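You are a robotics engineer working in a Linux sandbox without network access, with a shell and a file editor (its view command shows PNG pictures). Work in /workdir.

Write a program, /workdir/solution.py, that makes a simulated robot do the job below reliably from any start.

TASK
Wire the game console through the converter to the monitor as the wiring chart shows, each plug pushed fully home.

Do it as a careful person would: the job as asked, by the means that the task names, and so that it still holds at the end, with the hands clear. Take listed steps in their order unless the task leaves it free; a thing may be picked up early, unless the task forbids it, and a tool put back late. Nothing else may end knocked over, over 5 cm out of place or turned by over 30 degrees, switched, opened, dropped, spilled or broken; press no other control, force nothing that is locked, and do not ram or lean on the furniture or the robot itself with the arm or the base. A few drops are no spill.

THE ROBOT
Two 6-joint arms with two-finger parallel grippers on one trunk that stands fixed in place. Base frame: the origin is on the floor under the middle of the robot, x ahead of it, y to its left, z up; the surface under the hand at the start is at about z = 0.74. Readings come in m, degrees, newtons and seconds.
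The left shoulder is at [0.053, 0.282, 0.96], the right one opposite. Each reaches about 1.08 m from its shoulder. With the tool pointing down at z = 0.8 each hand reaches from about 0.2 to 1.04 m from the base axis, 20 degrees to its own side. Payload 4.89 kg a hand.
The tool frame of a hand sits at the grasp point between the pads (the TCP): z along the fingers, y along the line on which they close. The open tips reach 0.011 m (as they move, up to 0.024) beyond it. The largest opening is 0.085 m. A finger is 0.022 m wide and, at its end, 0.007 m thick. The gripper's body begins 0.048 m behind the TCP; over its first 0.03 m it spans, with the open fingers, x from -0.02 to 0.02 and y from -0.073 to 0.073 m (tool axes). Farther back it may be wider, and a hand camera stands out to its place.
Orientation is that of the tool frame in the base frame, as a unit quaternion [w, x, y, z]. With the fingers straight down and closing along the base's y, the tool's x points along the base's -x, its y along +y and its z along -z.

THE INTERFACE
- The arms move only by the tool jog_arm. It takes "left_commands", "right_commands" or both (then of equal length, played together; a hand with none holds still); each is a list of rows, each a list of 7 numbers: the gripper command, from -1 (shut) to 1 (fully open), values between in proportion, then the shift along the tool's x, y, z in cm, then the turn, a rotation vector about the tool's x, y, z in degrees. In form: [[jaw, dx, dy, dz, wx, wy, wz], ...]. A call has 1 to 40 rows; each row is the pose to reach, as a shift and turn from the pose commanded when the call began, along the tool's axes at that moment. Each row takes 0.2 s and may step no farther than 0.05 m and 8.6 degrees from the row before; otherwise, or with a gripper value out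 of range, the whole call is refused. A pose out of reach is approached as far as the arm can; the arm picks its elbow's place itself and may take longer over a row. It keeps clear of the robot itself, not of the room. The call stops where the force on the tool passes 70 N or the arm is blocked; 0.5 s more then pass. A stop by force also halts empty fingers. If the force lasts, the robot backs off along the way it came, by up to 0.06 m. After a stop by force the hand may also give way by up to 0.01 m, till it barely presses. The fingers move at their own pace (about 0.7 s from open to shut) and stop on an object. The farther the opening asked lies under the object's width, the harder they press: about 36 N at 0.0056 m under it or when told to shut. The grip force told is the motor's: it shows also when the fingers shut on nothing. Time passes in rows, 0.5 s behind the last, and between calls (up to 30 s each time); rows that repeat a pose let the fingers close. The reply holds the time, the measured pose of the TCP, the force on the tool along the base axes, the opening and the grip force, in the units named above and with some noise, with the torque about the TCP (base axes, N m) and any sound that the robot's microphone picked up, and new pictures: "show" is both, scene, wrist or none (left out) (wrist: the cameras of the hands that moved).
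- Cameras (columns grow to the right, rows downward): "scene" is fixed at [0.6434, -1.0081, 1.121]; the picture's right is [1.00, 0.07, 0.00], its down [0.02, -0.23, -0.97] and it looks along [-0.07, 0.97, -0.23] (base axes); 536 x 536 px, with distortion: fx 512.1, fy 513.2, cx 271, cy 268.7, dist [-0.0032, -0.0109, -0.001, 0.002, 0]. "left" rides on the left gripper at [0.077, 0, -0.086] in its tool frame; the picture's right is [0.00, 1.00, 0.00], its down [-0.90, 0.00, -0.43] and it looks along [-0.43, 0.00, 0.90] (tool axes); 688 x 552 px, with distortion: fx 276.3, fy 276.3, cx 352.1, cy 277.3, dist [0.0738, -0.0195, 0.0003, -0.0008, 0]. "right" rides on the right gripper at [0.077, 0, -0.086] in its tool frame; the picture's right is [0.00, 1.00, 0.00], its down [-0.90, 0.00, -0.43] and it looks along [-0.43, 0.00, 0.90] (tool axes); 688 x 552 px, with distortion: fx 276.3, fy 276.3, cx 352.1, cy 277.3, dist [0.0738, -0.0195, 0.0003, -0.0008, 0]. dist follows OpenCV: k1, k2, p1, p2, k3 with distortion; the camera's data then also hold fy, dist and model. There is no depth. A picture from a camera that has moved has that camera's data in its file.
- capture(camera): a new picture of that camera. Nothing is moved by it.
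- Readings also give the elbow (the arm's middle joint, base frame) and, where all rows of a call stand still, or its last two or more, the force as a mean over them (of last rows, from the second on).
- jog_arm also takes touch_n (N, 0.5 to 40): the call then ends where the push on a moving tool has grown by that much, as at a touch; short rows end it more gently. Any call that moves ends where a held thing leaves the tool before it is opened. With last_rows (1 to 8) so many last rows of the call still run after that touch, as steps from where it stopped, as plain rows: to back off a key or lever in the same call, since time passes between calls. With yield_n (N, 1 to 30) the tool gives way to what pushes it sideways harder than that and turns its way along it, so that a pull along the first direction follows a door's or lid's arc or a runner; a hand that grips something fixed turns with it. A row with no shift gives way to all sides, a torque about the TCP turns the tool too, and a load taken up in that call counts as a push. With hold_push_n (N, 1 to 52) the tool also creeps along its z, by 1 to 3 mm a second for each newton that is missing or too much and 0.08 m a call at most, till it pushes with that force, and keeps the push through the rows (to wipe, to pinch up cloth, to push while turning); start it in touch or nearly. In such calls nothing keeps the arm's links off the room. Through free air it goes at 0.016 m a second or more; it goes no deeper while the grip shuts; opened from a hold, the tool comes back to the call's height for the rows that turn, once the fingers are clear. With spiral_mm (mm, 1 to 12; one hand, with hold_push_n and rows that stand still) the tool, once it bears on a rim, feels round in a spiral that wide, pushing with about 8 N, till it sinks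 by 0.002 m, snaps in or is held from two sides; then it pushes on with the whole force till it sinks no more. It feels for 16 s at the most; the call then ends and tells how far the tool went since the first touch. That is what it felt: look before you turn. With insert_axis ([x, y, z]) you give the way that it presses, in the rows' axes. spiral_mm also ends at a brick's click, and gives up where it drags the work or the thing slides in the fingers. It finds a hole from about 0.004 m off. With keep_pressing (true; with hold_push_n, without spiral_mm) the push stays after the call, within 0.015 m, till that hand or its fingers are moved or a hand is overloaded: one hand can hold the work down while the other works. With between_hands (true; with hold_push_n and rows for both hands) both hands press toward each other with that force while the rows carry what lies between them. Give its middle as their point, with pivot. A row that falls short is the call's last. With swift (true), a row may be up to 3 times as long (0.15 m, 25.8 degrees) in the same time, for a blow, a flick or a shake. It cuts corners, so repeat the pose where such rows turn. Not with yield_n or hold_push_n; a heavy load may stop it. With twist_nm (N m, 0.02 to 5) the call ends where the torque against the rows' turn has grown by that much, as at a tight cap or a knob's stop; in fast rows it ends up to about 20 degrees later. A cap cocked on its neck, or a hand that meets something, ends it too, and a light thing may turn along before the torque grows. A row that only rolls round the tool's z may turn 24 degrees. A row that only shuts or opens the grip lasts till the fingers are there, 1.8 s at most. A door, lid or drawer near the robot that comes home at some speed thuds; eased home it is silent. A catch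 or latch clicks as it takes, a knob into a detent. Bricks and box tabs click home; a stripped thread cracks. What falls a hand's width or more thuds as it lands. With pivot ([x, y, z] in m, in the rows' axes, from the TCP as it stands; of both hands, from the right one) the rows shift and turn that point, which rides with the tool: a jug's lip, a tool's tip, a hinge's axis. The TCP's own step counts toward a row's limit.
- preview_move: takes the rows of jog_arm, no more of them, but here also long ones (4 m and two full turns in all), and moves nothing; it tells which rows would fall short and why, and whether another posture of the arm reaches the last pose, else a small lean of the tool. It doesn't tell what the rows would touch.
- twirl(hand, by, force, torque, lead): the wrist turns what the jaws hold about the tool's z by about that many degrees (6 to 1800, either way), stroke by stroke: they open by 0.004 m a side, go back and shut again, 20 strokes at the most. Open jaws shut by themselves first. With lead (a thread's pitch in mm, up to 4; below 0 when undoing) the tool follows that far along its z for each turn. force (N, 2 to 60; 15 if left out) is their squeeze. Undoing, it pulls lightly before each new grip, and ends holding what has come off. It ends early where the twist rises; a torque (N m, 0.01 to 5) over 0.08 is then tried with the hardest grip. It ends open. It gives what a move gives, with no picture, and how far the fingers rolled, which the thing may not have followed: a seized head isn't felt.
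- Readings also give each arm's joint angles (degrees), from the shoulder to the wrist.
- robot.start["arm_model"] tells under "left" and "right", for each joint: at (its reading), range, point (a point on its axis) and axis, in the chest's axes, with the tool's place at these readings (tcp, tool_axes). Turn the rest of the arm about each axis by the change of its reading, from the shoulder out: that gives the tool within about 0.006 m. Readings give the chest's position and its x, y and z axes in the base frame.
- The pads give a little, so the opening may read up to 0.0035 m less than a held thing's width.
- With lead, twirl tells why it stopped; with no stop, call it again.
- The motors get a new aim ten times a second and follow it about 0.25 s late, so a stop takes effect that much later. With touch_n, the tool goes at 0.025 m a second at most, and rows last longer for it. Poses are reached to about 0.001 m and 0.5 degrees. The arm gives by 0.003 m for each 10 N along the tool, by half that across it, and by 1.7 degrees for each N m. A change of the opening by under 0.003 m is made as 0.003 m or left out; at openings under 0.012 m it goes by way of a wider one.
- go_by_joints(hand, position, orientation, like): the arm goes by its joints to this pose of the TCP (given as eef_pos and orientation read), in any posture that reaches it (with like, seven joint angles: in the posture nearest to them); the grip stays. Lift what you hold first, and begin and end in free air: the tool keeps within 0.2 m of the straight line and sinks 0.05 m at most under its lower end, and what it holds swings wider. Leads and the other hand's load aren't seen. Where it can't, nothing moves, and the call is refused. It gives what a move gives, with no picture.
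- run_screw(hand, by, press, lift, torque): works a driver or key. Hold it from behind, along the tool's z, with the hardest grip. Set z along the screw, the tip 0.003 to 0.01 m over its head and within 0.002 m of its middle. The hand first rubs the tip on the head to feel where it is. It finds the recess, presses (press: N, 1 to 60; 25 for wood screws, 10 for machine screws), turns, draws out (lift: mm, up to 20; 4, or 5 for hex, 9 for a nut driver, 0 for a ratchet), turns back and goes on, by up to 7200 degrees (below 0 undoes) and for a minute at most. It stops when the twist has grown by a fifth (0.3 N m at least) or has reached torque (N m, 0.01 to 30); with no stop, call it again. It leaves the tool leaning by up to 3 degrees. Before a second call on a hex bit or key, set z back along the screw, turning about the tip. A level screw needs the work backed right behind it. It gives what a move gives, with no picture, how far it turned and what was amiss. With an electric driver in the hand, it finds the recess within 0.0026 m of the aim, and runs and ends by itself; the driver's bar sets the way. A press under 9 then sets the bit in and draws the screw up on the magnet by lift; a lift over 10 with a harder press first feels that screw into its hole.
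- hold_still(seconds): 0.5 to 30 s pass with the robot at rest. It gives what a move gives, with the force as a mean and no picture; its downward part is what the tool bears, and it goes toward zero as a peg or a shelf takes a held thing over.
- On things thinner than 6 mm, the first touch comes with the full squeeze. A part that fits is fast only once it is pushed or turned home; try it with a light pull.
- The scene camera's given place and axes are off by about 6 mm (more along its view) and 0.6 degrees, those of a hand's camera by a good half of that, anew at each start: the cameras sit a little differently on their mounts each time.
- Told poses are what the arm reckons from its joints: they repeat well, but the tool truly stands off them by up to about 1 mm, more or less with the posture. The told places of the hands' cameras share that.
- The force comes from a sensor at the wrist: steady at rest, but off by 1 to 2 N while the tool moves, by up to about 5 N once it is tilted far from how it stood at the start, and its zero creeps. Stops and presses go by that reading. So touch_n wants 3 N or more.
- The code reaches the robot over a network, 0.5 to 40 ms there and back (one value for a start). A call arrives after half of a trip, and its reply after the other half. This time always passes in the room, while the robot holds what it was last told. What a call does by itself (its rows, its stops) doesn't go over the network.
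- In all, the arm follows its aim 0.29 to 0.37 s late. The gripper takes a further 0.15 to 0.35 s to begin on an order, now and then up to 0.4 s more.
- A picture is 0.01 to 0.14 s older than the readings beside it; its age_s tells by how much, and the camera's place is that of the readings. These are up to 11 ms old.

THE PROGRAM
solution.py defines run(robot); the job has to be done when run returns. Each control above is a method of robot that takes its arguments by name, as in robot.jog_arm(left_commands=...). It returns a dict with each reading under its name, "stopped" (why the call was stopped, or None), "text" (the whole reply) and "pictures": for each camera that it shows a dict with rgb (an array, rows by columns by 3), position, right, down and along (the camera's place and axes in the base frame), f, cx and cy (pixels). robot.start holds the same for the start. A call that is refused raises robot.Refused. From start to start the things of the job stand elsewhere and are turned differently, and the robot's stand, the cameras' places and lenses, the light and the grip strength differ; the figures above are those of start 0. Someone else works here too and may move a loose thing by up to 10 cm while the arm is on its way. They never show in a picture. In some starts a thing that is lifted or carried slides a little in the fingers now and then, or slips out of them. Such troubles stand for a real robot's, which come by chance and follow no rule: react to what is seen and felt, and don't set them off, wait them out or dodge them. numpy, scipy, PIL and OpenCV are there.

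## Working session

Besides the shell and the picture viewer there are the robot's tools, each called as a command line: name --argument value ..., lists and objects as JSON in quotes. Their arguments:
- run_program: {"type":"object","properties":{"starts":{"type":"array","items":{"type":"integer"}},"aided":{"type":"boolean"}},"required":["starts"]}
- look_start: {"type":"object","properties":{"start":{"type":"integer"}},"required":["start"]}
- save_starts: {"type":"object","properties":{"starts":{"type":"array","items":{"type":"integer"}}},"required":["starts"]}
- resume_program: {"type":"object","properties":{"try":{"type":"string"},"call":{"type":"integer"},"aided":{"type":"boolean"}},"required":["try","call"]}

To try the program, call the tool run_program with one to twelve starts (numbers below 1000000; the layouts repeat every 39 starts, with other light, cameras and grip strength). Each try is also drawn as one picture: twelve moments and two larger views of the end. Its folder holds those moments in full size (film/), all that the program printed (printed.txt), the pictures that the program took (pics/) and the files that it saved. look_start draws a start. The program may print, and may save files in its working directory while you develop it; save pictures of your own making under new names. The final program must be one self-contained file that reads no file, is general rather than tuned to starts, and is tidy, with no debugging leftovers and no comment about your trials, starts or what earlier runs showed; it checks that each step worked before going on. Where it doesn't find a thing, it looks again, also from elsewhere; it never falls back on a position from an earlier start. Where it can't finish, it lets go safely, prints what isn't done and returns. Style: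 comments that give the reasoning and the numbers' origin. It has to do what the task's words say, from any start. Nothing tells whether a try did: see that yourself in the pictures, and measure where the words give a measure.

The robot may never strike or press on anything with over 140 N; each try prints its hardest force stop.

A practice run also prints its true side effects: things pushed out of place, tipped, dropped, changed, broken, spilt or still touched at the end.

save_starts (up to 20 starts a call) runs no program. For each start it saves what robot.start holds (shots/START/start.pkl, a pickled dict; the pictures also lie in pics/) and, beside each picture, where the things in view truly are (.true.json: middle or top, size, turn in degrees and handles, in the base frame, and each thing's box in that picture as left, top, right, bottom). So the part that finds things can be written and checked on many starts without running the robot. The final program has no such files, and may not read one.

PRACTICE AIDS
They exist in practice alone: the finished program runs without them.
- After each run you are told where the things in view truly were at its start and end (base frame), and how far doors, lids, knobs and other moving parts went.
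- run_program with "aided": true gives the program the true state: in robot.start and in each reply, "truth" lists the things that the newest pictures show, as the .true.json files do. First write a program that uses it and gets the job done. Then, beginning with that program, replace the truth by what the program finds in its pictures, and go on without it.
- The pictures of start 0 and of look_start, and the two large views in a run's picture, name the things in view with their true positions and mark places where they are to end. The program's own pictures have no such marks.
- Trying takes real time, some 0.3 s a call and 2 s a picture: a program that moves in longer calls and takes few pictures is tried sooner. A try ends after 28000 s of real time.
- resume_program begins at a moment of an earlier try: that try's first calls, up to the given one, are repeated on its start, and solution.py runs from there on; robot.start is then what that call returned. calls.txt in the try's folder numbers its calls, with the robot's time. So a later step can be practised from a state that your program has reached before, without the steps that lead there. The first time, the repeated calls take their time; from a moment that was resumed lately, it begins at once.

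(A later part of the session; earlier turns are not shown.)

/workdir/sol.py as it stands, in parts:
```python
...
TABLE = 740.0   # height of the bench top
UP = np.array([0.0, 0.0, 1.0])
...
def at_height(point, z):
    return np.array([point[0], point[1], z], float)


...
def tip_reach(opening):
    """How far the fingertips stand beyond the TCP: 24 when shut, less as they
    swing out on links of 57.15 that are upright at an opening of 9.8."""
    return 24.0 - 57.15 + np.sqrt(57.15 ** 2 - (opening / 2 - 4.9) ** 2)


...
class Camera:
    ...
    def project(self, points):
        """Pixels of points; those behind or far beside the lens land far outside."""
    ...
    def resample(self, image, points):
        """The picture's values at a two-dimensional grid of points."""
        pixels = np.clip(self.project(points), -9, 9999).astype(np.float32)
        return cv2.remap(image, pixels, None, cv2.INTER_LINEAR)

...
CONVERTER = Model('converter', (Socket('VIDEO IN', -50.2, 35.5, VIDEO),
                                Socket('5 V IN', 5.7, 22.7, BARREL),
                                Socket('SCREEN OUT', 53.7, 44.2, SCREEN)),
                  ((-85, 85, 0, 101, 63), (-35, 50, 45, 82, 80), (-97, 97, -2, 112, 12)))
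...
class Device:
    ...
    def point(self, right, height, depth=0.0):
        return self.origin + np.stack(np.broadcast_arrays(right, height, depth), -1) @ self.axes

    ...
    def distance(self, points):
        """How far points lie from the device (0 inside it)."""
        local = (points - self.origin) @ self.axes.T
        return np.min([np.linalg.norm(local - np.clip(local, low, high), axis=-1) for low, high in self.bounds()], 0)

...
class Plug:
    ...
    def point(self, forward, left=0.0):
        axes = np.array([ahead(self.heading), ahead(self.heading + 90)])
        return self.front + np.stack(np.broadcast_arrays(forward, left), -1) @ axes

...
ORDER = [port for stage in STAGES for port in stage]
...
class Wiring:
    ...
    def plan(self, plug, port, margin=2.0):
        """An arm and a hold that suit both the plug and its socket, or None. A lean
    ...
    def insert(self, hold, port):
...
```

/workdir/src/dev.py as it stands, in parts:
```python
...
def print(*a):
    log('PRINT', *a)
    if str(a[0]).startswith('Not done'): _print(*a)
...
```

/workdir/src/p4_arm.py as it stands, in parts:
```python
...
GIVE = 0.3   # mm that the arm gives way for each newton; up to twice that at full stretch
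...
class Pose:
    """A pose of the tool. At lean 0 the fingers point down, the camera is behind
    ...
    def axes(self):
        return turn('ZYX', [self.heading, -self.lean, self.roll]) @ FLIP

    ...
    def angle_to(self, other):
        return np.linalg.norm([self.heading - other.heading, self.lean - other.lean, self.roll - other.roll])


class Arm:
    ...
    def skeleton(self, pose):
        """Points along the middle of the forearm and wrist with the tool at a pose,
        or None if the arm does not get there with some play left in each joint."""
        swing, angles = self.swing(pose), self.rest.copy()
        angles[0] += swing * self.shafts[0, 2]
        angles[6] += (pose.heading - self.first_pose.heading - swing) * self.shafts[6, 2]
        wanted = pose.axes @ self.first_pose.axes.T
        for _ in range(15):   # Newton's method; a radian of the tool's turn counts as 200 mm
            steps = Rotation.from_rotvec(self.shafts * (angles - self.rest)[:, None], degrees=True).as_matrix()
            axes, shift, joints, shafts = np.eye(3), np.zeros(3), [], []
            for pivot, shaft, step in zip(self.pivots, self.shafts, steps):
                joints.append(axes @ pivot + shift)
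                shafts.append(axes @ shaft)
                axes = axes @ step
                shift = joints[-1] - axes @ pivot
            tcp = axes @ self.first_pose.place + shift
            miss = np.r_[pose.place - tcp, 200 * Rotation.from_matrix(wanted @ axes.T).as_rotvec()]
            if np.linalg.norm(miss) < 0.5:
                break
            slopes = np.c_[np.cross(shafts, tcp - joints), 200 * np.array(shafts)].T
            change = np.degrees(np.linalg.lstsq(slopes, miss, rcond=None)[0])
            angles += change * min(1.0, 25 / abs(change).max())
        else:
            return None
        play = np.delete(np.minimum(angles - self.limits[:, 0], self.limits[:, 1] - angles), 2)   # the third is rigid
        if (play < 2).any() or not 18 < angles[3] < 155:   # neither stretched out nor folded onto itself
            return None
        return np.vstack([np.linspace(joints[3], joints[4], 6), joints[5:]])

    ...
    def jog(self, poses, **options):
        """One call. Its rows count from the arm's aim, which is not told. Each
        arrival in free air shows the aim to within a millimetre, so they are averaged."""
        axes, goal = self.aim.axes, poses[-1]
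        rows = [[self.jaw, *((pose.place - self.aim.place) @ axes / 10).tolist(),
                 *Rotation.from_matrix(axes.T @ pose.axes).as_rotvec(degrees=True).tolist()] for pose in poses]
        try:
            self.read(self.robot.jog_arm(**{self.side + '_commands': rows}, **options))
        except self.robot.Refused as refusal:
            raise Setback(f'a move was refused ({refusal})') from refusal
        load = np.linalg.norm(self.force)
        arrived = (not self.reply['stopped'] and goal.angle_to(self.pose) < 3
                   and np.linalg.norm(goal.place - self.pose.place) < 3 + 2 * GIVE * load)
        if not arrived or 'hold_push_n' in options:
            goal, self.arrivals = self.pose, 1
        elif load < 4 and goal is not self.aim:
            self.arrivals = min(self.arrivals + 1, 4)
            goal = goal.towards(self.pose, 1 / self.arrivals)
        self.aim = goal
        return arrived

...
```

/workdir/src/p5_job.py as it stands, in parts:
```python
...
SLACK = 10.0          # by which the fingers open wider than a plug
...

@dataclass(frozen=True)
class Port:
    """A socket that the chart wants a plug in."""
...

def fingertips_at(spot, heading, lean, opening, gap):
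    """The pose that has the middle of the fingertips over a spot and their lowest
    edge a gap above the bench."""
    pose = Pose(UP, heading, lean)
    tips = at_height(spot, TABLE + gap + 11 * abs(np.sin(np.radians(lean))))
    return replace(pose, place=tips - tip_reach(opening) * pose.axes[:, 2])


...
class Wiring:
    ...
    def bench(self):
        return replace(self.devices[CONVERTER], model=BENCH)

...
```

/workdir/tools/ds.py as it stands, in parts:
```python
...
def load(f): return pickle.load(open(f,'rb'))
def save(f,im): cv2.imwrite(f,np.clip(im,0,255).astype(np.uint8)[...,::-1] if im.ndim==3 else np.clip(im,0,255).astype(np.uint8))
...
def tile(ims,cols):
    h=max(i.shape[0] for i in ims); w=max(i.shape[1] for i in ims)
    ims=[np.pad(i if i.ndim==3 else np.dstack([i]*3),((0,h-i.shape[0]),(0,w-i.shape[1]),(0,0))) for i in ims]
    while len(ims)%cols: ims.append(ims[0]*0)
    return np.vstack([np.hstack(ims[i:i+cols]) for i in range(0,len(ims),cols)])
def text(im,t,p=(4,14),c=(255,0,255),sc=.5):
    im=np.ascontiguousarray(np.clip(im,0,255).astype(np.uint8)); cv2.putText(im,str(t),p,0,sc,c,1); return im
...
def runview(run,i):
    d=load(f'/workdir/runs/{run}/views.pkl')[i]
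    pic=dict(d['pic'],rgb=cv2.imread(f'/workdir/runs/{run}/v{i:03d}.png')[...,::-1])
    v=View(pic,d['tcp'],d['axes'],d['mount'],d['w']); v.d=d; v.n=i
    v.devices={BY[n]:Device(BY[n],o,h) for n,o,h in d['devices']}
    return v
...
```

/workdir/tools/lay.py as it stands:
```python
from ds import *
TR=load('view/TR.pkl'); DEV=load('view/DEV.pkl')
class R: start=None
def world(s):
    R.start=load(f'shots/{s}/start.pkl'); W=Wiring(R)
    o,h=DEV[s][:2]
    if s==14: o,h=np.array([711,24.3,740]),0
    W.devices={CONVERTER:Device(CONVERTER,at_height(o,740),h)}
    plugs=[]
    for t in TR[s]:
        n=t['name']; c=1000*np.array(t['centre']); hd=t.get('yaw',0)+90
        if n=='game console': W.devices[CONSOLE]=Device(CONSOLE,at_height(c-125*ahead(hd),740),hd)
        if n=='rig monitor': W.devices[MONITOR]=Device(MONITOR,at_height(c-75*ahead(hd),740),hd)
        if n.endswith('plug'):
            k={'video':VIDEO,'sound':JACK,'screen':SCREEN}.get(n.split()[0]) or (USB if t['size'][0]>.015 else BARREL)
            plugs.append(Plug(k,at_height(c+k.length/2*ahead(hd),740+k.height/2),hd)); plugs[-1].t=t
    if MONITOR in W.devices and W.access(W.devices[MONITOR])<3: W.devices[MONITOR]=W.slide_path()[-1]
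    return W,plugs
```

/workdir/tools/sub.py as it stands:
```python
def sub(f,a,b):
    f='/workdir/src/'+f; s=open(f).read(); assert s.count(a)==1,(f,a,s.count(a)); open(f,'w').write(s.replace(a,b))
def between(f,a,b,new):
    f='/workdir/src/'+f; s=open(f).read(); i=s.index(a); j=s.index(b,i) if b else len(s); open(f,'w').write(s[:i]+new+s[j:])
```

```bash
cd /workdir; cat tools/ds.py; ls shots | head -50 | tr '\n' ' '; ls shots/0 shots/0/pics; python - <<'E'
import pickle
TR=pickle.load(open('view/TR.pkl','rb'))
for t in TR[0]: print({k:t[k] for k in t if k in('name','centre','size','yaw')})
E
ls runs | tr '\n' ' '
```

```text
import sys,glob,pickle,os; sys.path.insert(0,'/workdir')
from sol import *
def load(f): return pickle.load(open(f,'rb'))
def save(f,im): cv2.imwrite(f,np.clip(im,0,255).astype(np.uint8)[...,::-1] if im.ndim==3 else np.clip(im,0,255).astype(np.uint8))
_m={}
def mount(s,n):
    f=f'/workdir/view/mount_{s}_{n}.pkl'
    if not os.path.exists(f):
        g=[load(f'/workdir/shots/{s}/start.pkl')['pictures'][n]]
        if 1<=s<=12: g+=[load(f)['pic'] for f in sorted(glob.glob(f'/workdir/runs/007_start{s}/{n[0].upper()}_*.pkl')) if 'shut' not in f][:2]
        pickle.dump(calibrate_mount(g),open(f,'wb'))
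    return load(f)
def oldview(f,s,n):
    d=load(f); return View(d['pic'],d['p']*1000,d['R'],mount(s,n),d.get('w',.085)*1000)
def tile(ims,cols):
    h=max(i.shape[0] for i in ims); w=max(i.shape[1] for i in ims)
    ims=[np.pad(i if i.ndim==3 else np.dstack([i]*3),((0,h-i.shape[0]),(0,w-i.shape[1]),(0,0))) for i in ims]
    while len(ims)%cols: ims.append(ims[0]*0)
    return np.vstack([np.hstack(ims[i:i+cols]) for i in range(0,len(ims),cols)])
def text(im,t,p=(4,14),c=(255,0,255),sc=.5):
    im=np.ascontiguousarray(np.clip(im,0,255).astype(np.uint8)); cv2.putText(im,str(t),p,0,sc,c,1); return im
BY={m.name:m for m in MODELS}
def runview(run,i):
    d=load(f'/workdir/runs/{run}/views.pkl')[i]
    pic=dict(d['pic'],rgb=cv2.imread(f'/workdir/runs/{run}/v{i:03d}.png')[...,::-1])
    v=View(pic,d['tcp'],d['axes'],d['mount'],d['w']); v.d=d; v.n=i
    v.devices={BY[n]:Device(BY[n],o,h) for n,o,h in d['devices']}
    return v
def wire(im,v,c,col=(255,0,255),k=1):
    for i in range(8):
        for b in (1,2,4):
            if not i&b:
                p=v.project(c[i]+np.linspace(0,1,12)[:,None]*(c[i|b]-c[i]))
                cv2.polylines(im,[np.round(((p+.5)*k-.5)*8).astype(np.int32)],False,col,1,cv2.LINE_AA,3)
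def big(v,k): return np.ascontiguousarray(cv2.resize(v.rgb,None,fx=k,fy=k,interpolation=cv2.INTER_CUBIC).clip(0,255).astype(np.uint8))
0 1 10 11 12 13 14 15 16 17 18 19 2 20 21 22 23 24 25 26 27 28 29 3 30 31 32 33 34 35 36 37 38 4 5 6 7 8 9 shots/0:
pics
start.pkl

shots/0/pics:
000_left.json
000_left.png
000_left.true.json
000_right.json
000_right.png
000_right.true.json
000_scene.json
000_scene.png
000_scene.true.json
{'name': 'video lead', 'centre': [0.488, 0.18, 0.743]}
{'name': 'video lead plug', 'centre': [0.479, 0.04, 0.747], 'size': [0.034, 0.015, 0.051], 'yaw': -171.0}
{'name': 'video lead plug', 'centre': [0.542, 0.05, 0.747], 'size': [0.034, 0.015, 0.051], 'yaw': -171.0}
{'name': 'sound lead', 'centre': [0.493, -0.089, 0.742]}
{'name': 'sound lead plug', 'centre': [0.614, -0.259, 0.746], 'size': [0.012, 0.012, 0.052], 'yaw': -162.0}
{'name': 'sound lead plug', 'centre': [0.655, -0.246, 0.746], 'size': [0.012, 0.012, 0.052], 'yaw': -162.0}
{'name': 'power lead', 'centre': [0.688, -0.153, 0.742]}
{'name': 'power lead plug', 'centre': [0.584, -0.095, 0.746], 'size': [0.012, 0.012, 0.048], 'yaw': 65.0}
{'name': 'power lead plug', 'centre': [0.603, -0.056, 0.745], 'size': [0.017, 0.01, 0.047], 'yaw': 65.0}
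{'name': 'screen lead', 'centre': [0.818, -0.242, 0.742]}
{'name': 'screen lead plug', 'centre': [0.724, -0.135, 0.745], 'size': [0.021, 0.011, 0.047], 'yaw': 32.0}
{'name': 'screen lead plug', 'centre': [0.762, -0.112, 0.745], 'size': [0.021, 0.011, 0.047], 'yaw': 32.0}
{'name': 'light switch rocker', 'centre': [0.837, 0.342, 1.193]}
{'name': 'game console', 'centre': [0.602, 0.251, 0.774], 'size': [0.2, 0.25, 0.069], 'yaw': -41.0}
{'name': 'door lever', 'centre': [0.573, 0.66, 1.021]}
003_start0 004_start1 005_start0 006_start0 007_start1 007_start10 007_start11 007_start12 007_start2 007_start3 007_start4 007_start5 007_start6 007_start7 007_start8 007_start9 008_start0 008_start14 008_start3 008_start30 009_start14 010_start30 011_start0 011_start14 011_start17 011_start20 011_start24 011_start29 011_start3 011_start30 012_start0 013_start20 014_start0 014_start14 014_start20 014_start24 014_start29 014_start3 014_start30 014_start7 015_start14 016_start14 017_start14 018_start14 019_start14 020_start24 021_start11 021_start12 021_start14 021_start20 021_start22 021_start30 021_start34 021_start35 021_start36 021_start7 022_start34 # Notes (development only)
```

```bash
cd /workdir; python - <<'E'
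import sys; sys.path.insert(0,'tools')
from ds import *
ims=[cv2.imread(f'shots/{s}/pics/000_{n}.png')[...,::-1] for s in (0,14) for n in ('scene','left','right')]
save('view/a.png',tile([cv2.resize(i,(480,400)) for i in ims],3))
E
```

```text
(no output)
```

View /workdir/view/a.png

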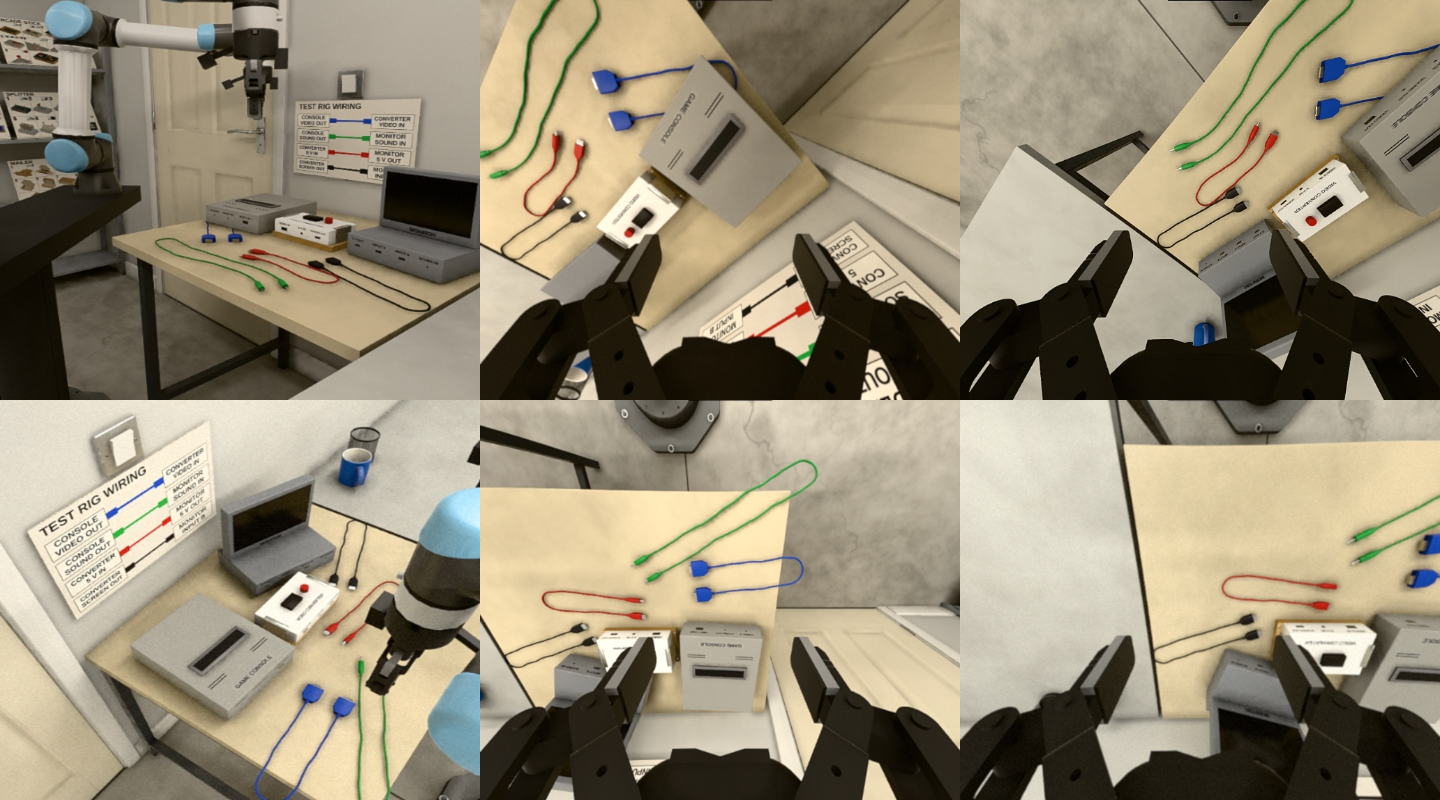

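```bash
cd /workdir; cat tools/t17.py; cat src/xh.py src/x3.py; python - <<'E'
import sys; sys.path.insert(0,'tools')
from lay import *
for s in range(39):
    W,P=world(s)
    if len(W.devices)<3: print(s,'dev missing'); continue
    out=[]
    for p in P:
        port=next(q for q in ORDER if q.socket.kind is p.kind)
        ports=[q for q in ORDER if q.socket.kind is p.kind]
        if not any(W.plan(p,q) for q in ports):
            d=min((dv.distance(p.point(np.arange(-40,8,4.))).min(),dv.model.name[:4]) for dv in W.devices.values())
            out.append(f'{p.kind.name}:{d[1]}{d[0]:.0f}')
    if out: print(s,out)
E
```

```text
from ds import *
TR=load('view/TR.pkl'); DEV=load('view/DEV.pkl')
COL={'video':(0,80,255),'sound':(0,160,0),'power':(230,0,0),'screen':(0,0,0)}
ims=[]; k=.3
for s in range(39):
    o,h=DEV[s][0],DEV[s][1]; A=np.array([ahead(h-90),ahead(h)])
    L=lambda p:(np.array(p)[...,:3]*1000-o)@A.T
    px=lambda q:np.round(np.stack([(q[...,0]+420)*k,(150-q[...,1])*k],-1)*8).astype(np.int32)
    im=np.full((int(520*k),int(860*k),3),255,np.uint8)
    def box(c,col,t=1): cv2.polylines(im,[px(np.array(c,float))],True,col,t,cv2.LINE_AA,3)
    box([[-355,-305],[385,-305],[385,335],[-355,335]],(180,180,120)); box([[-85,0],[85,0],[85,100],[-85,100]],(100,100,100))
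    for t in TR[s]:
        n=t['name']
        if n in('game console','console','monitor'):
            hd=t['yaw']+90; dep=125 if 'cons' in n else 75; w=100 if 'cons' in n else 114
            c=np.array(t['centre']); box([L(c+(a*w*ahead(hd-90)+b*dep*ahead(hd))/1000) for a,b in((-1,-1),(1,-1),(1,1),(-1,1))],(100,100,100))
        elif n.endswith('plug'):
            c=np.array(t['centre']); d=ahead(t['yaw']+90)*.022; col=COL[n.split()[0]]
            cv2.line(im,px(L(c-d)),px(L(c+d)),col,max(2,int(t['size'][0]*1000*k)-1),cv2.LINE_AA,3)
        elif n.endswith('lead') and 'corners' in t: box(L(t['corners']),COL[n.split()[0]])
    ims.append(text(im,s))
save('view/a.png',tile(ims,6))
print({t['name'] for s in TR for t in TR[s]})

# experiment harness for resumed runs
class _R:
    def __init__(s, robot, start): s.r = robot; s.start = start
    def __getattr__(s, n): return getattr(s.r, n)
def resumed(robot, layout, runname, view):
    J = Wiring(_R(robot, _pk.load(open(f'/workdir/shots/{layout}/start.pkl', 'rb'))))
    d = _pk.load(open(f'/workdir/runs/{runname}/views.pkl', 'rb'))[view]
    for a in J.arms:
        a.read(robot.start); a.aim = a.pose = a.unwrapped(a.pose); a.jaw = 1.0 if a.opening > 84 else 2 * a.opening / 85 - 1
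        if a.side == d['side']: J.arm = a; a.mount = d['mount']; a.open_pictures *= 4
    J.devices = {m: Device(m, o, h) for n, o, h in d['devices'] for m in MODELS if m.name == n}
    J.seated = {p for p in ORDER if str(p) in d['seated']}
    return J
def _truth(arm, plug):
    T = [t for t in arm.reply.get('truth') or [] if 'plug' in t['name']]
    if T:
        t = min(T, key=lambda t: np.linalg.norm(1000 * np.array(t['centre'][:2]) - plug[:2])); log('truth', t['centre'], t['yaw'], t.get('tilt'), t['foot_top_z'])
def _trial(J, port, force, high=2.5):
    arm = J.arm; kind = port.socket.kind
    v = arm.look(); J.note_plugs(v); plug = J.plug_for(port); _truth(arm, plug.front)
    hold = Hold.planned(kind, 0); flat = arm.unwrapped(hold.pose(plug)); grasp = flat.moved(up=high)
    arm.move(grasp.moved(up=45), grasp.moved(up=16), step=25, opening=kind.width + SLACK); arm.move(grasp, step=4, touch_n=7)
    arm.grip(0); arm.look(); _truth(arm, plug.front); x = ((plug.front - arm.pose.place) @ arm.pose.axes)[0]
    for k in range(14):
        arm.move(arm.aim.moved(up=-2.0), step=1); arm.look(); _truth(arm, plug.front)
        if arm.force[2] > force: break
    arm.look(); _truth(arm, plug.front)
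    z = arm.pose.place[2]
    hold = replace(hold, front=(plug.front - arm.pose.place) @ arm.pose.axes * [0, 0, 1] + [x, 0, 0]); log('hold', _f(hold))
    arm.move(flat.moved(up=20)); arm.look(); _truth(arm, plug.front)
    return plug, hold
def _run(robot):
    import os
    lay, run, view, port = (14, '014_start14', 36, PORTS['red'][0]) if robot.start['t'] > 460 else (20, '014_start20', 24, PORTS['black'][0])
    J = resumed(robot, lay, run, view)
    plug, hold = _trial(J, port, 22)
    a = J.aim_at
    def b(*x):
        r = a(*x); _truth(J.arm, J.arm.pose.place); return r
    J.aim_at = b
    J.insert(hold, port)
0 dev missing
1 dev missing
2 dev missing
3 dev missing
4 dev missing
5 dev missing
6 dev missing
7 dev missing
9 dev missing
10 dev missing
11 dev missing
12 dev missing
13 ['video:cons37', 'screen:conv41']
14 dev missing
15 dev missing
16 dev missing
17 dev missing
18 dev missing
19 dev missing
20 dev missing
21 dev missing
23 dev missing
25 dev missing
27 dev missing
28 dev missing
29 dev missing
30 ['video:cons40']
31 dev missing
32 dev missing
34 ['video:cons33', 'flat power:conv37', 'screen:conv33']
35 dev missing
36 dev missing
38 dev missing
```

```bash
cd /workdir; ./sm 021_start12 021_start30 021_start34 021_start14 021_start36; cat mv.py; python - <<'E'
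import sys; sys.path.insert(0,'tools')
from ds import *
ims=[]
for s in (12,30,34,36,14,7):
    run=f'021_start{s}'; D=load(f'runs/{run}/views.pkl')
    i=next(i for i,d in enumerate(D) if len(d['devices'])==3 and d['by']=='look_from' ) 
    acc=None
    dev=None
    j=next(i for i,d in enumerate(D) if d['by']=='inspect')
    conv=runview(run,j).devices[CONVERTER]
    a,b=np.meshgrid(np.arange(-400,420,1.6),np.arange(120,-380,-1.6))
    pts=conv.point(a,4,b); best=np.zeros(a.shape); im=np.zeros(a.shape+(3,))
    for i in range(j):
        v=runview(run,i); px=v.project(pts)
        ok=v.resample(v.clear.astype(np.float32),pts)>0.99
        w=ok/np.linalg.norm(pts-v.place,axis=-1)
        m=w>best; im[m]=v.resample(v.rgb,pts)[m]; best=np.maximum(best,w)
    ims.append(text(im,s))
save('view/a.png',tile(ims,3))
E
```

```text
12: |5 moni.SOUND v2 |20 cons.SOUND v4 v5 |36 cons.VIDEO v7 |51 conv.VIDEO v9 [81 plug did not find socket] |81 conv.VIDEO v11 v12 [113 plug did not find socket] |113 conv.VIDEO v14 [143 plug did not find socket] |143 moni.INPUT v16 nofetch [145 hand cannot get at its plug] |145 moni.5VOUT v17 |160 moni.INPUT v19 nofetch [162 hand cannot get at its plug] |162 moni.INPUT v20 nofetch [164 hand cannot get at its plug] |164 conv.SCREE v21 |179 conv.5VIN v23 |194 conv.VIDEO v25 [224 plug did not find socket] |224 conv.VIDEO v27 [254 plug did not find socket] |254 conv.VIDEO v29 [284 plug did not find socket] |284 moni.INPUT v31 FETCH pop@287! v32 c158 FETCH v33 [315 plug slipped in fingers] checkF |321 conv.SCREE v38 nosnap jabF jabF [347 plug did not go home] |347 conv.SCREE v40 nosnap jabF jabF [371 plug did not go home] |371 moni.INPUT v42 |386 conv.SCREE v44 nosnap jabF jabF [410 plug did not go home] |410 conv.SCREE v46 nosnap jabF jabF [434 plug did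 not go home] |434 conv.SCREE v48 [447 plug slipped in fingers] |447 None. [452 no plug in converter VIDEO IN, converter SCREEN OUT]
30: |11 moni.SOUND v3 FETCH v4 v5 c44 FETCH v6 v7 [46 plug slipped in fingers] |46 moni.SOUND v9 [59 plug slipped in fingers] |59 moni.SOUND v11 [72 plug slipped in fingers] |72 cons.SOUND v13 c19 FETCH v14 c39 FETCH [86 fingers did not get down round lead] |86 cons.SOUND SHORT@95! [95 hand did not arrive] |95 cons.VIDEO v19 c24 FETCH v20 |119 cons.SOUND SHORT@128! [128 hand did not arrive] |128 conv.VIDEO v26 FETCH v27 |152 moni.INPUT v29 [165 plug slipped in fingers] |165 moni.INPUT v31 [178 plug slipped in fingers] |178 moni.INPUT v33 [191 plug slipped in fingers] |191 conv.SCREE v35 |206 moni.5VOUT v37 [216 plug slipped in fingers] |216 conv.5VIN v38 passed@222! passed@223! |234 moni.5VOUT v40 |249 moni.SOUND SHORT@258! [258 hand did not arrive] |258 moni.SOUND SHORT@267! [267 hand did not arrive] |267 moni.SOUND SHORT@276! [276 hand did not arrive] |276 cons.SOUND SHORT@285! [285 hand did not arrive] |285 cons.SOUND SHORT@294! [294 hand did not arrive] |294 cons.SOUND SHORT@303! [303 hand did not arrive] |303 moni.INPUT SHORT@312! [312 hand did not arrive] |312 moni.INPUT SHORT@321! [321 hand did not arrive] |321 moni.INPUT SHORT@330! [330 hand did not arrive] |330 None. SHORT@335! [335 no plug in monitor SOUND IN, console SOUND OUT, monitor INPUT B]
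34: |7 moni.SOUND SHORT@8! [8 hand did not arrive] |8 moni.SOUND v3 FETCH SHORT@11! [11 an arm did not get out of way] |11 moni.SOUND SHORT@12! [12 hand did not arrive] |12 cons.VIDEO v4 FETCH v5 |36 cons.SOUND SHORT@38! [38 hand did not arrive] |38 cons.SOUND SHORT@39! [39 hand did not arrive] |39 cons.SOUND SHORT@40! [40 hand did not arrive] |40 conv.VIDEO v7 v8 FETCH v9 |67 moni.INPUT v11 FETCH v12 c204 FETCH [81 fingers did not get down round lead] |81 moni.5VOUT v13 c160 FETCH v14 c153 FETCH v15 c130 FETCH v16 [119 plug slipped in fingers] |119 moni.INPUT v17 c193 FETCH v18 v19 c300 FETCH v20 c237 FETCH v21 |163 conv.SCREE v23 v24 |180 moni.5VOUT v26 |195 conv.5VIN v28 |210 moni.SOUND v30 FETCH SHORT@213! [213 an arm did not get out of way] |213 moni.SOUND v31 FETCH SHORT@216! [216 an arm did not get out of way] |216 moni.SOUND SHORT@217! [217 hand did not arrive] |217 cons.SOUND SHORT@218! [218 an arm did not get out of way] |218 cons.SOUND SHORT@219! [219 an arm did not get out of way] |219 cons.SOUND SHORT@220! [220 an arm did not get out of way] |220 None. [225 no plug in monitor SOUND IN, console SOUND OUT]
14: SHORT@15! [15 an arm did not get out of way] SHORT@23! [23 an arm did not get out of way] |33 moni.SOUND v7 nosnap jabF jabF [58 plug did not go home] |58 moni.SOUND v9 v10 c86 FETCH v11 |84 cons.SOUND v13 v14 |101 cons.VIDEO v16 c147 FETCH v17 |125 conv.VIDEO v19 c241 FETCH v20 |149 moni.INPUT v22 FETCH v23 v24 v25 v26 v27 c42 FETCH v28 v29 c31 FETCH v30 [201 plug slipped in fingers] |201 moni.5VOUT v32 FETCH v33 v34 FETCH v35 FETCH v36 [244 plug slipped in fingers] |244 moni.5VOUT v38 c20 FETCH v39 c226 FETCH v40 |277 conv.5VIN v42 |292 conv.SCREE v45 |309 moni.INPUT v47 v48 FETCH v49 checkT
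36: |5 moni.SOUND v2 |20 cons.SOUND v4 v5 |37 cons.VIDEO v7 |52 conv.VIDEO v9 |67 moni.INPUT v11 nofetch [69 hand cannot get at its plug] |69 moni.INPUT v12 nofetch [71 hand cannot get at its plug] |71 moni.INPUT v13 nofetch [73 hand cannot get at its plug] |73 moni.5VOUT v14 |88 conv.5VIN v16 |103 conv.SCREE v18 |118 moni.INPUT v20 v21 FETCH v22 nosnap 156SEE( converter VIDEO IN 1.59)  checkF checkT
import sys; from tools.ds import *
# mv.py out cols scale run:i[:x0,y0,x1,y1] ...
k=float(sys.argv[2]); ims=[]
for a in sys.argv[3:]:
    p=a.split(':')
    for i in p[1].split(','):
        f=glob.glob(f'runs/{p[0]}/film/{i[1:]}*')[0] if i[0]=='f' else f'runs/{p[0]}/v{int(i):03d}.png'
        im=cv2.imread(f)[...,::-1]
        if len(p)>2: x0,y0,x1,y1=map(int,p[2].split(',')); im=im[y0:y1,x0:x1]
        ims.append(text(cv2.resize(im,None,fx=k,fy=k,interpolation=cv2.INTER_AREA if k<1 else cv2.INTER_CUBIC),p[0][9:]+':'+i))
save('view/a.png',tile(ims,int(sys.argv[1])))
```

View /workdir/view/a.png

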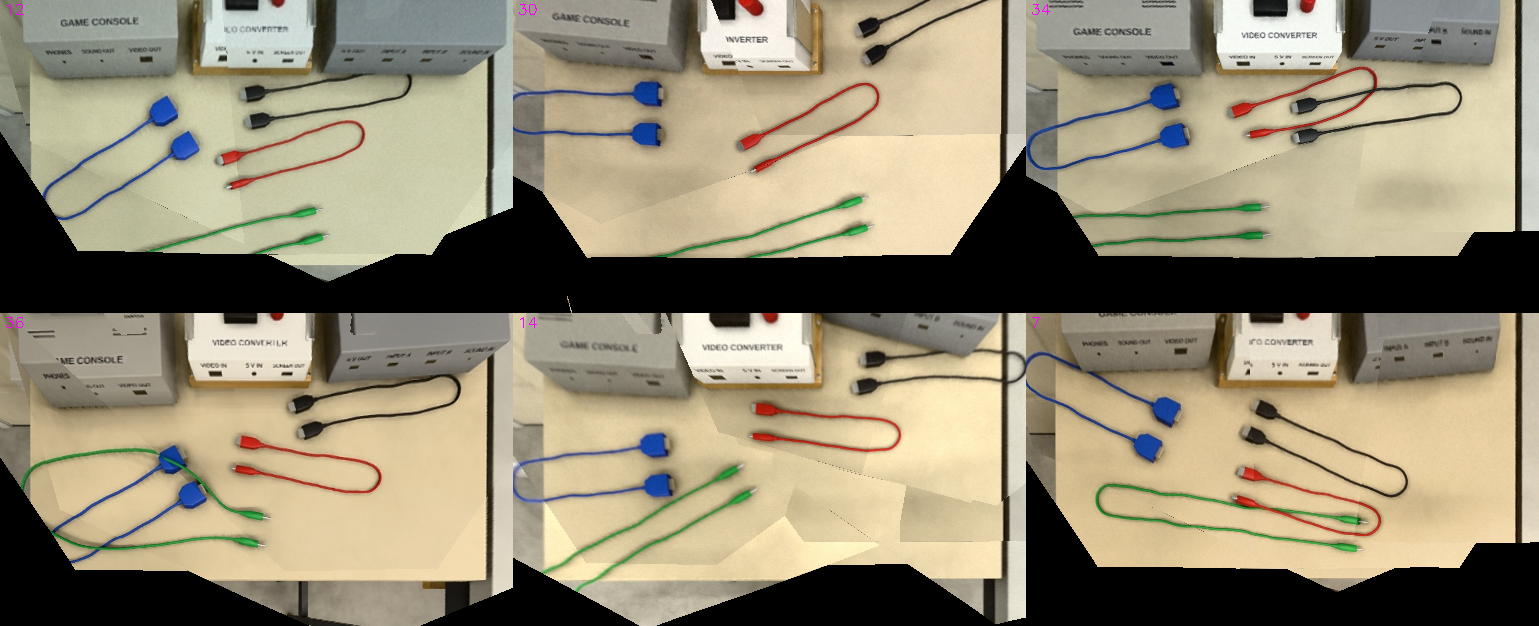

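```bash
cd /workdir; cp -r src src_021; python - <<'E'
import sys; sys.path.insert(0,'tools')
from sub import *
sub('p4_arm.py',"""        if (play < 2).any() or not 18 < angles[3] < 155:   # neither stretched out nor folded onto itself
            return None""","""        if (play < 2).any() or not 18 < angles[3] < 157 or angles[1] < -40:   # stretched out, or folded onto itself
            return None""")
sub('p4_arm.py',"""        arrived = (not self.reply['stopped'] and goal.angle_to(self.pose) < 3
                   and np.linalg.norm(goal.place - self.pose.place) < 3 + 2 * GIVE * load)
""","""        miss = np.linalg.norm(goal.place - self.pose.place) - 2 * GIVE * load
        if not self.reply['stopped'] and 3 < miss < 12 and len(poses) > 1:   # it may still be settling
            self.aim = goal
            return self.jog([goal])
        arrived = not self.reply['stopped'] and goal.angle_to(self.pose) < 3 and miss < 3
""")
between('p5_job.py',"def fingertips_at(","@dataclass(frozen=True)\nclass Hold",'''def fingertips_at(spot, heading, lean, opening, gap, roll=0.0):
    """The pose that has the middle of the fingertips over a spot and their lowest
    corner a gap above the bench. The tips are 22 by 7.5 mm."""
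    pose = Pose(UP, heading, lean, roll)
    tips = at_height(spot, TABLE + gap + abs(pose.axes[2, :2]) @ [11, (opening + SLACK) / 2 + 7.5])
    return replace(pose, place=tips - tip_reach(opening) * pose.axes[:, 2])


''')
E
grep -n "SHORT" -B2 runs/021_start14/log.txt | head -12 | cut -c1-170; grep -n "SHORT" -B1 runs/021_start30/log.txt | head -8| cut -c1-170;  grep -n "SHORT" -B1 runs/021_start34/log.txt | head -12| cut -c1-170; ./lg 021_start30 217 226
```

```text
23-[13 t47]   jog l 31 {'touch_n': 38.0} P[896.8, -54.3, 785.9] h-113.3 l17.5 F [0.0, -0.1, -0.6] w 70.7 the force on the tool changed by as much as was asked; the comman
24-[14 t48]   jog l 4  P[903.7, -38.8, 866.5] h-113.4 l17.5 F [-0.1, 0.2, -0.5] w 70.7   
25:[15 t53]   jog l 21  P[327.3, 540.4, 1140.4] h23.7 l-0.2 F [0.6, -0.3, -0.4] w 85.3   SHORT
--
37-[22 t71] note_plugs  -> (<flat power [678.2, 33.4] h84 s0.92> <round power [634.2, 37.7] h84 s0.91> <screen [710.8, -126.6] h101 s0.81> <screen [755.7, -139.0] h92 s0.
38-[22 t71] slide_path  -> (<monitor [789.6, -174.9] h-16.3 s0.96 v1.00> <monitor [783.1, -197.9] h-13.3 s0.96 v1.00>)
39:[23 t76]   jog r 14  P[322.3, -536.1, 1140.0] h-24.3 l0.3 F [0.2, 0.4, 0.1] w 85.3   SHORT
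163-[94 t275] note_plugs  -> (<round power [358.7, -363.5] h118 s0.86> <flat power [398.9, -342.4] h116 s0.84> <video [415.3, -206.4] h-89 s0.73> <sound [393.0, -490.4] h
164:[95 t277]   jog r 7  P[280.0, -510.7, 939.8] h19.2 l10.1 F [0.7, -0.9, 0.1] w 85.2   SHORT
--
222-[127 t347] note_plugs  -> (<round power [359.6, -363.2] h117 s0.87> <flat power [398.1, -342.4] h118 s0.85> <video [426.8, -209.2] h-45 s0.81> <sound [393.0, -490.3] 
223:[128 t350]   jog r 7  P[280.5, -507.9, 940.1] h18.9 l9.9 F [0.7, -0.0, 0.3] w 85.2   SHORT
--
452-[257 t661] note_plugs  -> (<sound [393.1, -490.6] h1 s0.71> <screen [609.2, -510.4] h-23 s0.56> <sound [301.3, -488.6] h173 s0.56> <sound [323.7, -493.3] h-180 s0.54>
453:[258 t663]   jog r 7  P[280.7, -508.4, 939.3] h18.7 l10.1 F [-0.1, -0.1, 0.1] w 85.2   SHORT
15-[7 t23] next_port  -> monitor SOUND IN
16:[8 t28]   jog r 13  P[257.1, -373.7, 899.9] h-85.2 l0.3 F [-0.4, -0.7, -0.1] w 21.5   SHORT
--
24-[10 t30] plan_fetch  -> (left P[253.3, -339.6, 767.8] h-87.0 l0.0 11.30 [10.2, 33.5, 0.0] <sound [264.3, -321.1] h-87 s0.86>)
25:[11 t34]   jog r 10  P[238.9, -453.1, 960.8] h-80.5 l-0.0 F [-0.2, 0.0, -0.2] w 84.8   SHORT
--
27-[11 t34] next_port  -> monitor SOUND IN
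28:[12 t35]   jog r 4  P[247.3, -414.5, 930.5] h-83.8 l-0.2 F [-0.0, -0.3, -0.5] w 21.3   SHORT
--
71-[37 t86]   jog r 15  P[195.0, -676.5, 1138.6] h-62.3 l-0.1 F [-0.3, 0.3, -0.1] w 85.3   
72:[38 t90]   jog l 21  P[302.6, -299.1, 876.9] h-80.6 l-0.1 F [0.1, -0.5, -0.4] w 20.8   SHORT
--
[217] r 18 P[348,-346,832.0] h118.9 l-0.4 F [0,-1,0.6] w 20.8 
[218] VIEW 38 inspect
[218] note_plugs -> (<round power [358,-363.8] h118 s0.94> <flat power [392,-339.7] h120 s0.93> <sound [328,-496.1] h-176 s0.54>)
[218] clutter <round power [358,-363.8] h118 s0.94> 0
[218] approach -> (<round power [358,-363.8] h118 s0.94> H(round power l0 [-15,0,22.1]) False)
[219] r 5 P[365,-377,783.6] h118.0 l-0.0 F [0,-1,-0.4] w 20.8 
[220] r 5 T7 P[364,-376,767.1] h118.0 l-0.2 F [0,-0,0.3] w 20.8 
[221] r 1 P[365,-376,767.2] h118.0 l-0.0 F [-0,-0,0.3] w 12.0 
[222] r 10 T25 P[365,-376,764.9] h117.9 l0.3 F [-4,-2,-0.3] w 11.6 the force on the tool passed its limit at 70 N (the readings are from 
[222] pick -> (<round power [358,-363.8] h118 s0.94> H(round power l0 [-14,0,19.3]))
[223] r 3 T7 P[367,-377,768.2] h118.0 l-0.1 F [-4,-5,6.7] w 11.6 the force on the tool passed its limit at 70 N (the readings are from 
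[224] r 20 T7 P[366,-377,764.6] h118.0 l-0.0 F [-0,-1,1.8] w 11.6 TOUCH
[225] r 3 T15 P[366,-376,764.4] h118.0 l-0.0 F [0,-0,0.2] w 11.6 TOUCH
[226] r 20 T15 P[449,-416,838.3] h0.2 l12.1 F [1,0,-0.5] w 11.6 
```

```bash
cd /workdir; ls runs/021_start30 | grep -v '^v[0-9]'; grep -n "^\[22[2-5] " runs/021_start30/log.txt | cut -c1-420; sed -n 222,226p runs/021_start30/calls.txt | cut -c1-250; cat runs/021_start30/printed.txt | tail -5; grep -h "touch_n': 25" runs/021*/log.txt | grep -c "jog . 10 "
```

```text
calls.txt
film
film.png
log.txt
pics
printed.txt
solution.py
views.pkl
389:[222 t575]   jog r 10 {'touch_n': 25.0} P[365.5, -376.6, 764.9] h117.9 l0.3 F [-4.5, -2.5, -0.3] w 11.6 the force on the tool passed its limit at 70 N (the readings are from   
390:[222 t575] pick  -> (<round power [358.4, -363.8] h118 s0.94> H(round power l0 [-14.7, 0.0, 19.3]))
391:[223 t576]   jog r 3 {'touch_n': 7.0} P[367.7, -377.3, 768.2] h118.0 l-0.1 F [-4.8, -5.2, 6.7] w 11.6 the force on the tool passed its limit at 70 N (the readings are from   
392:[224 t577]   jog r 20 {'touch_n': 7.0} P[366.6, -377.0, 764.6] h118.0 l-0.0 F [-0.8, -1.5, 1.8] w 11.6 the force on the tool changed by as much as was asked; the commanded p  
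393:[225 t578]   jog r 3 {'touch_n': 15.0} P[366.3, -376.9, 764.4] h118.0 l-0.0 F [0.4, -0.5, 0.2] w 11.6 the force on the tool changed by as much as was asked; the commanded p  
222 575.3 s jog_arm
223 575.9 s jog_arm
224 576.6 s jog_arm
225 577.8 s jog_arm
226 585.6 s jog_arm
Not done: no plug in monitor SOUND IN, console SOUND OUT, monitor INPUT B
t 832.1 seated 5
108
```

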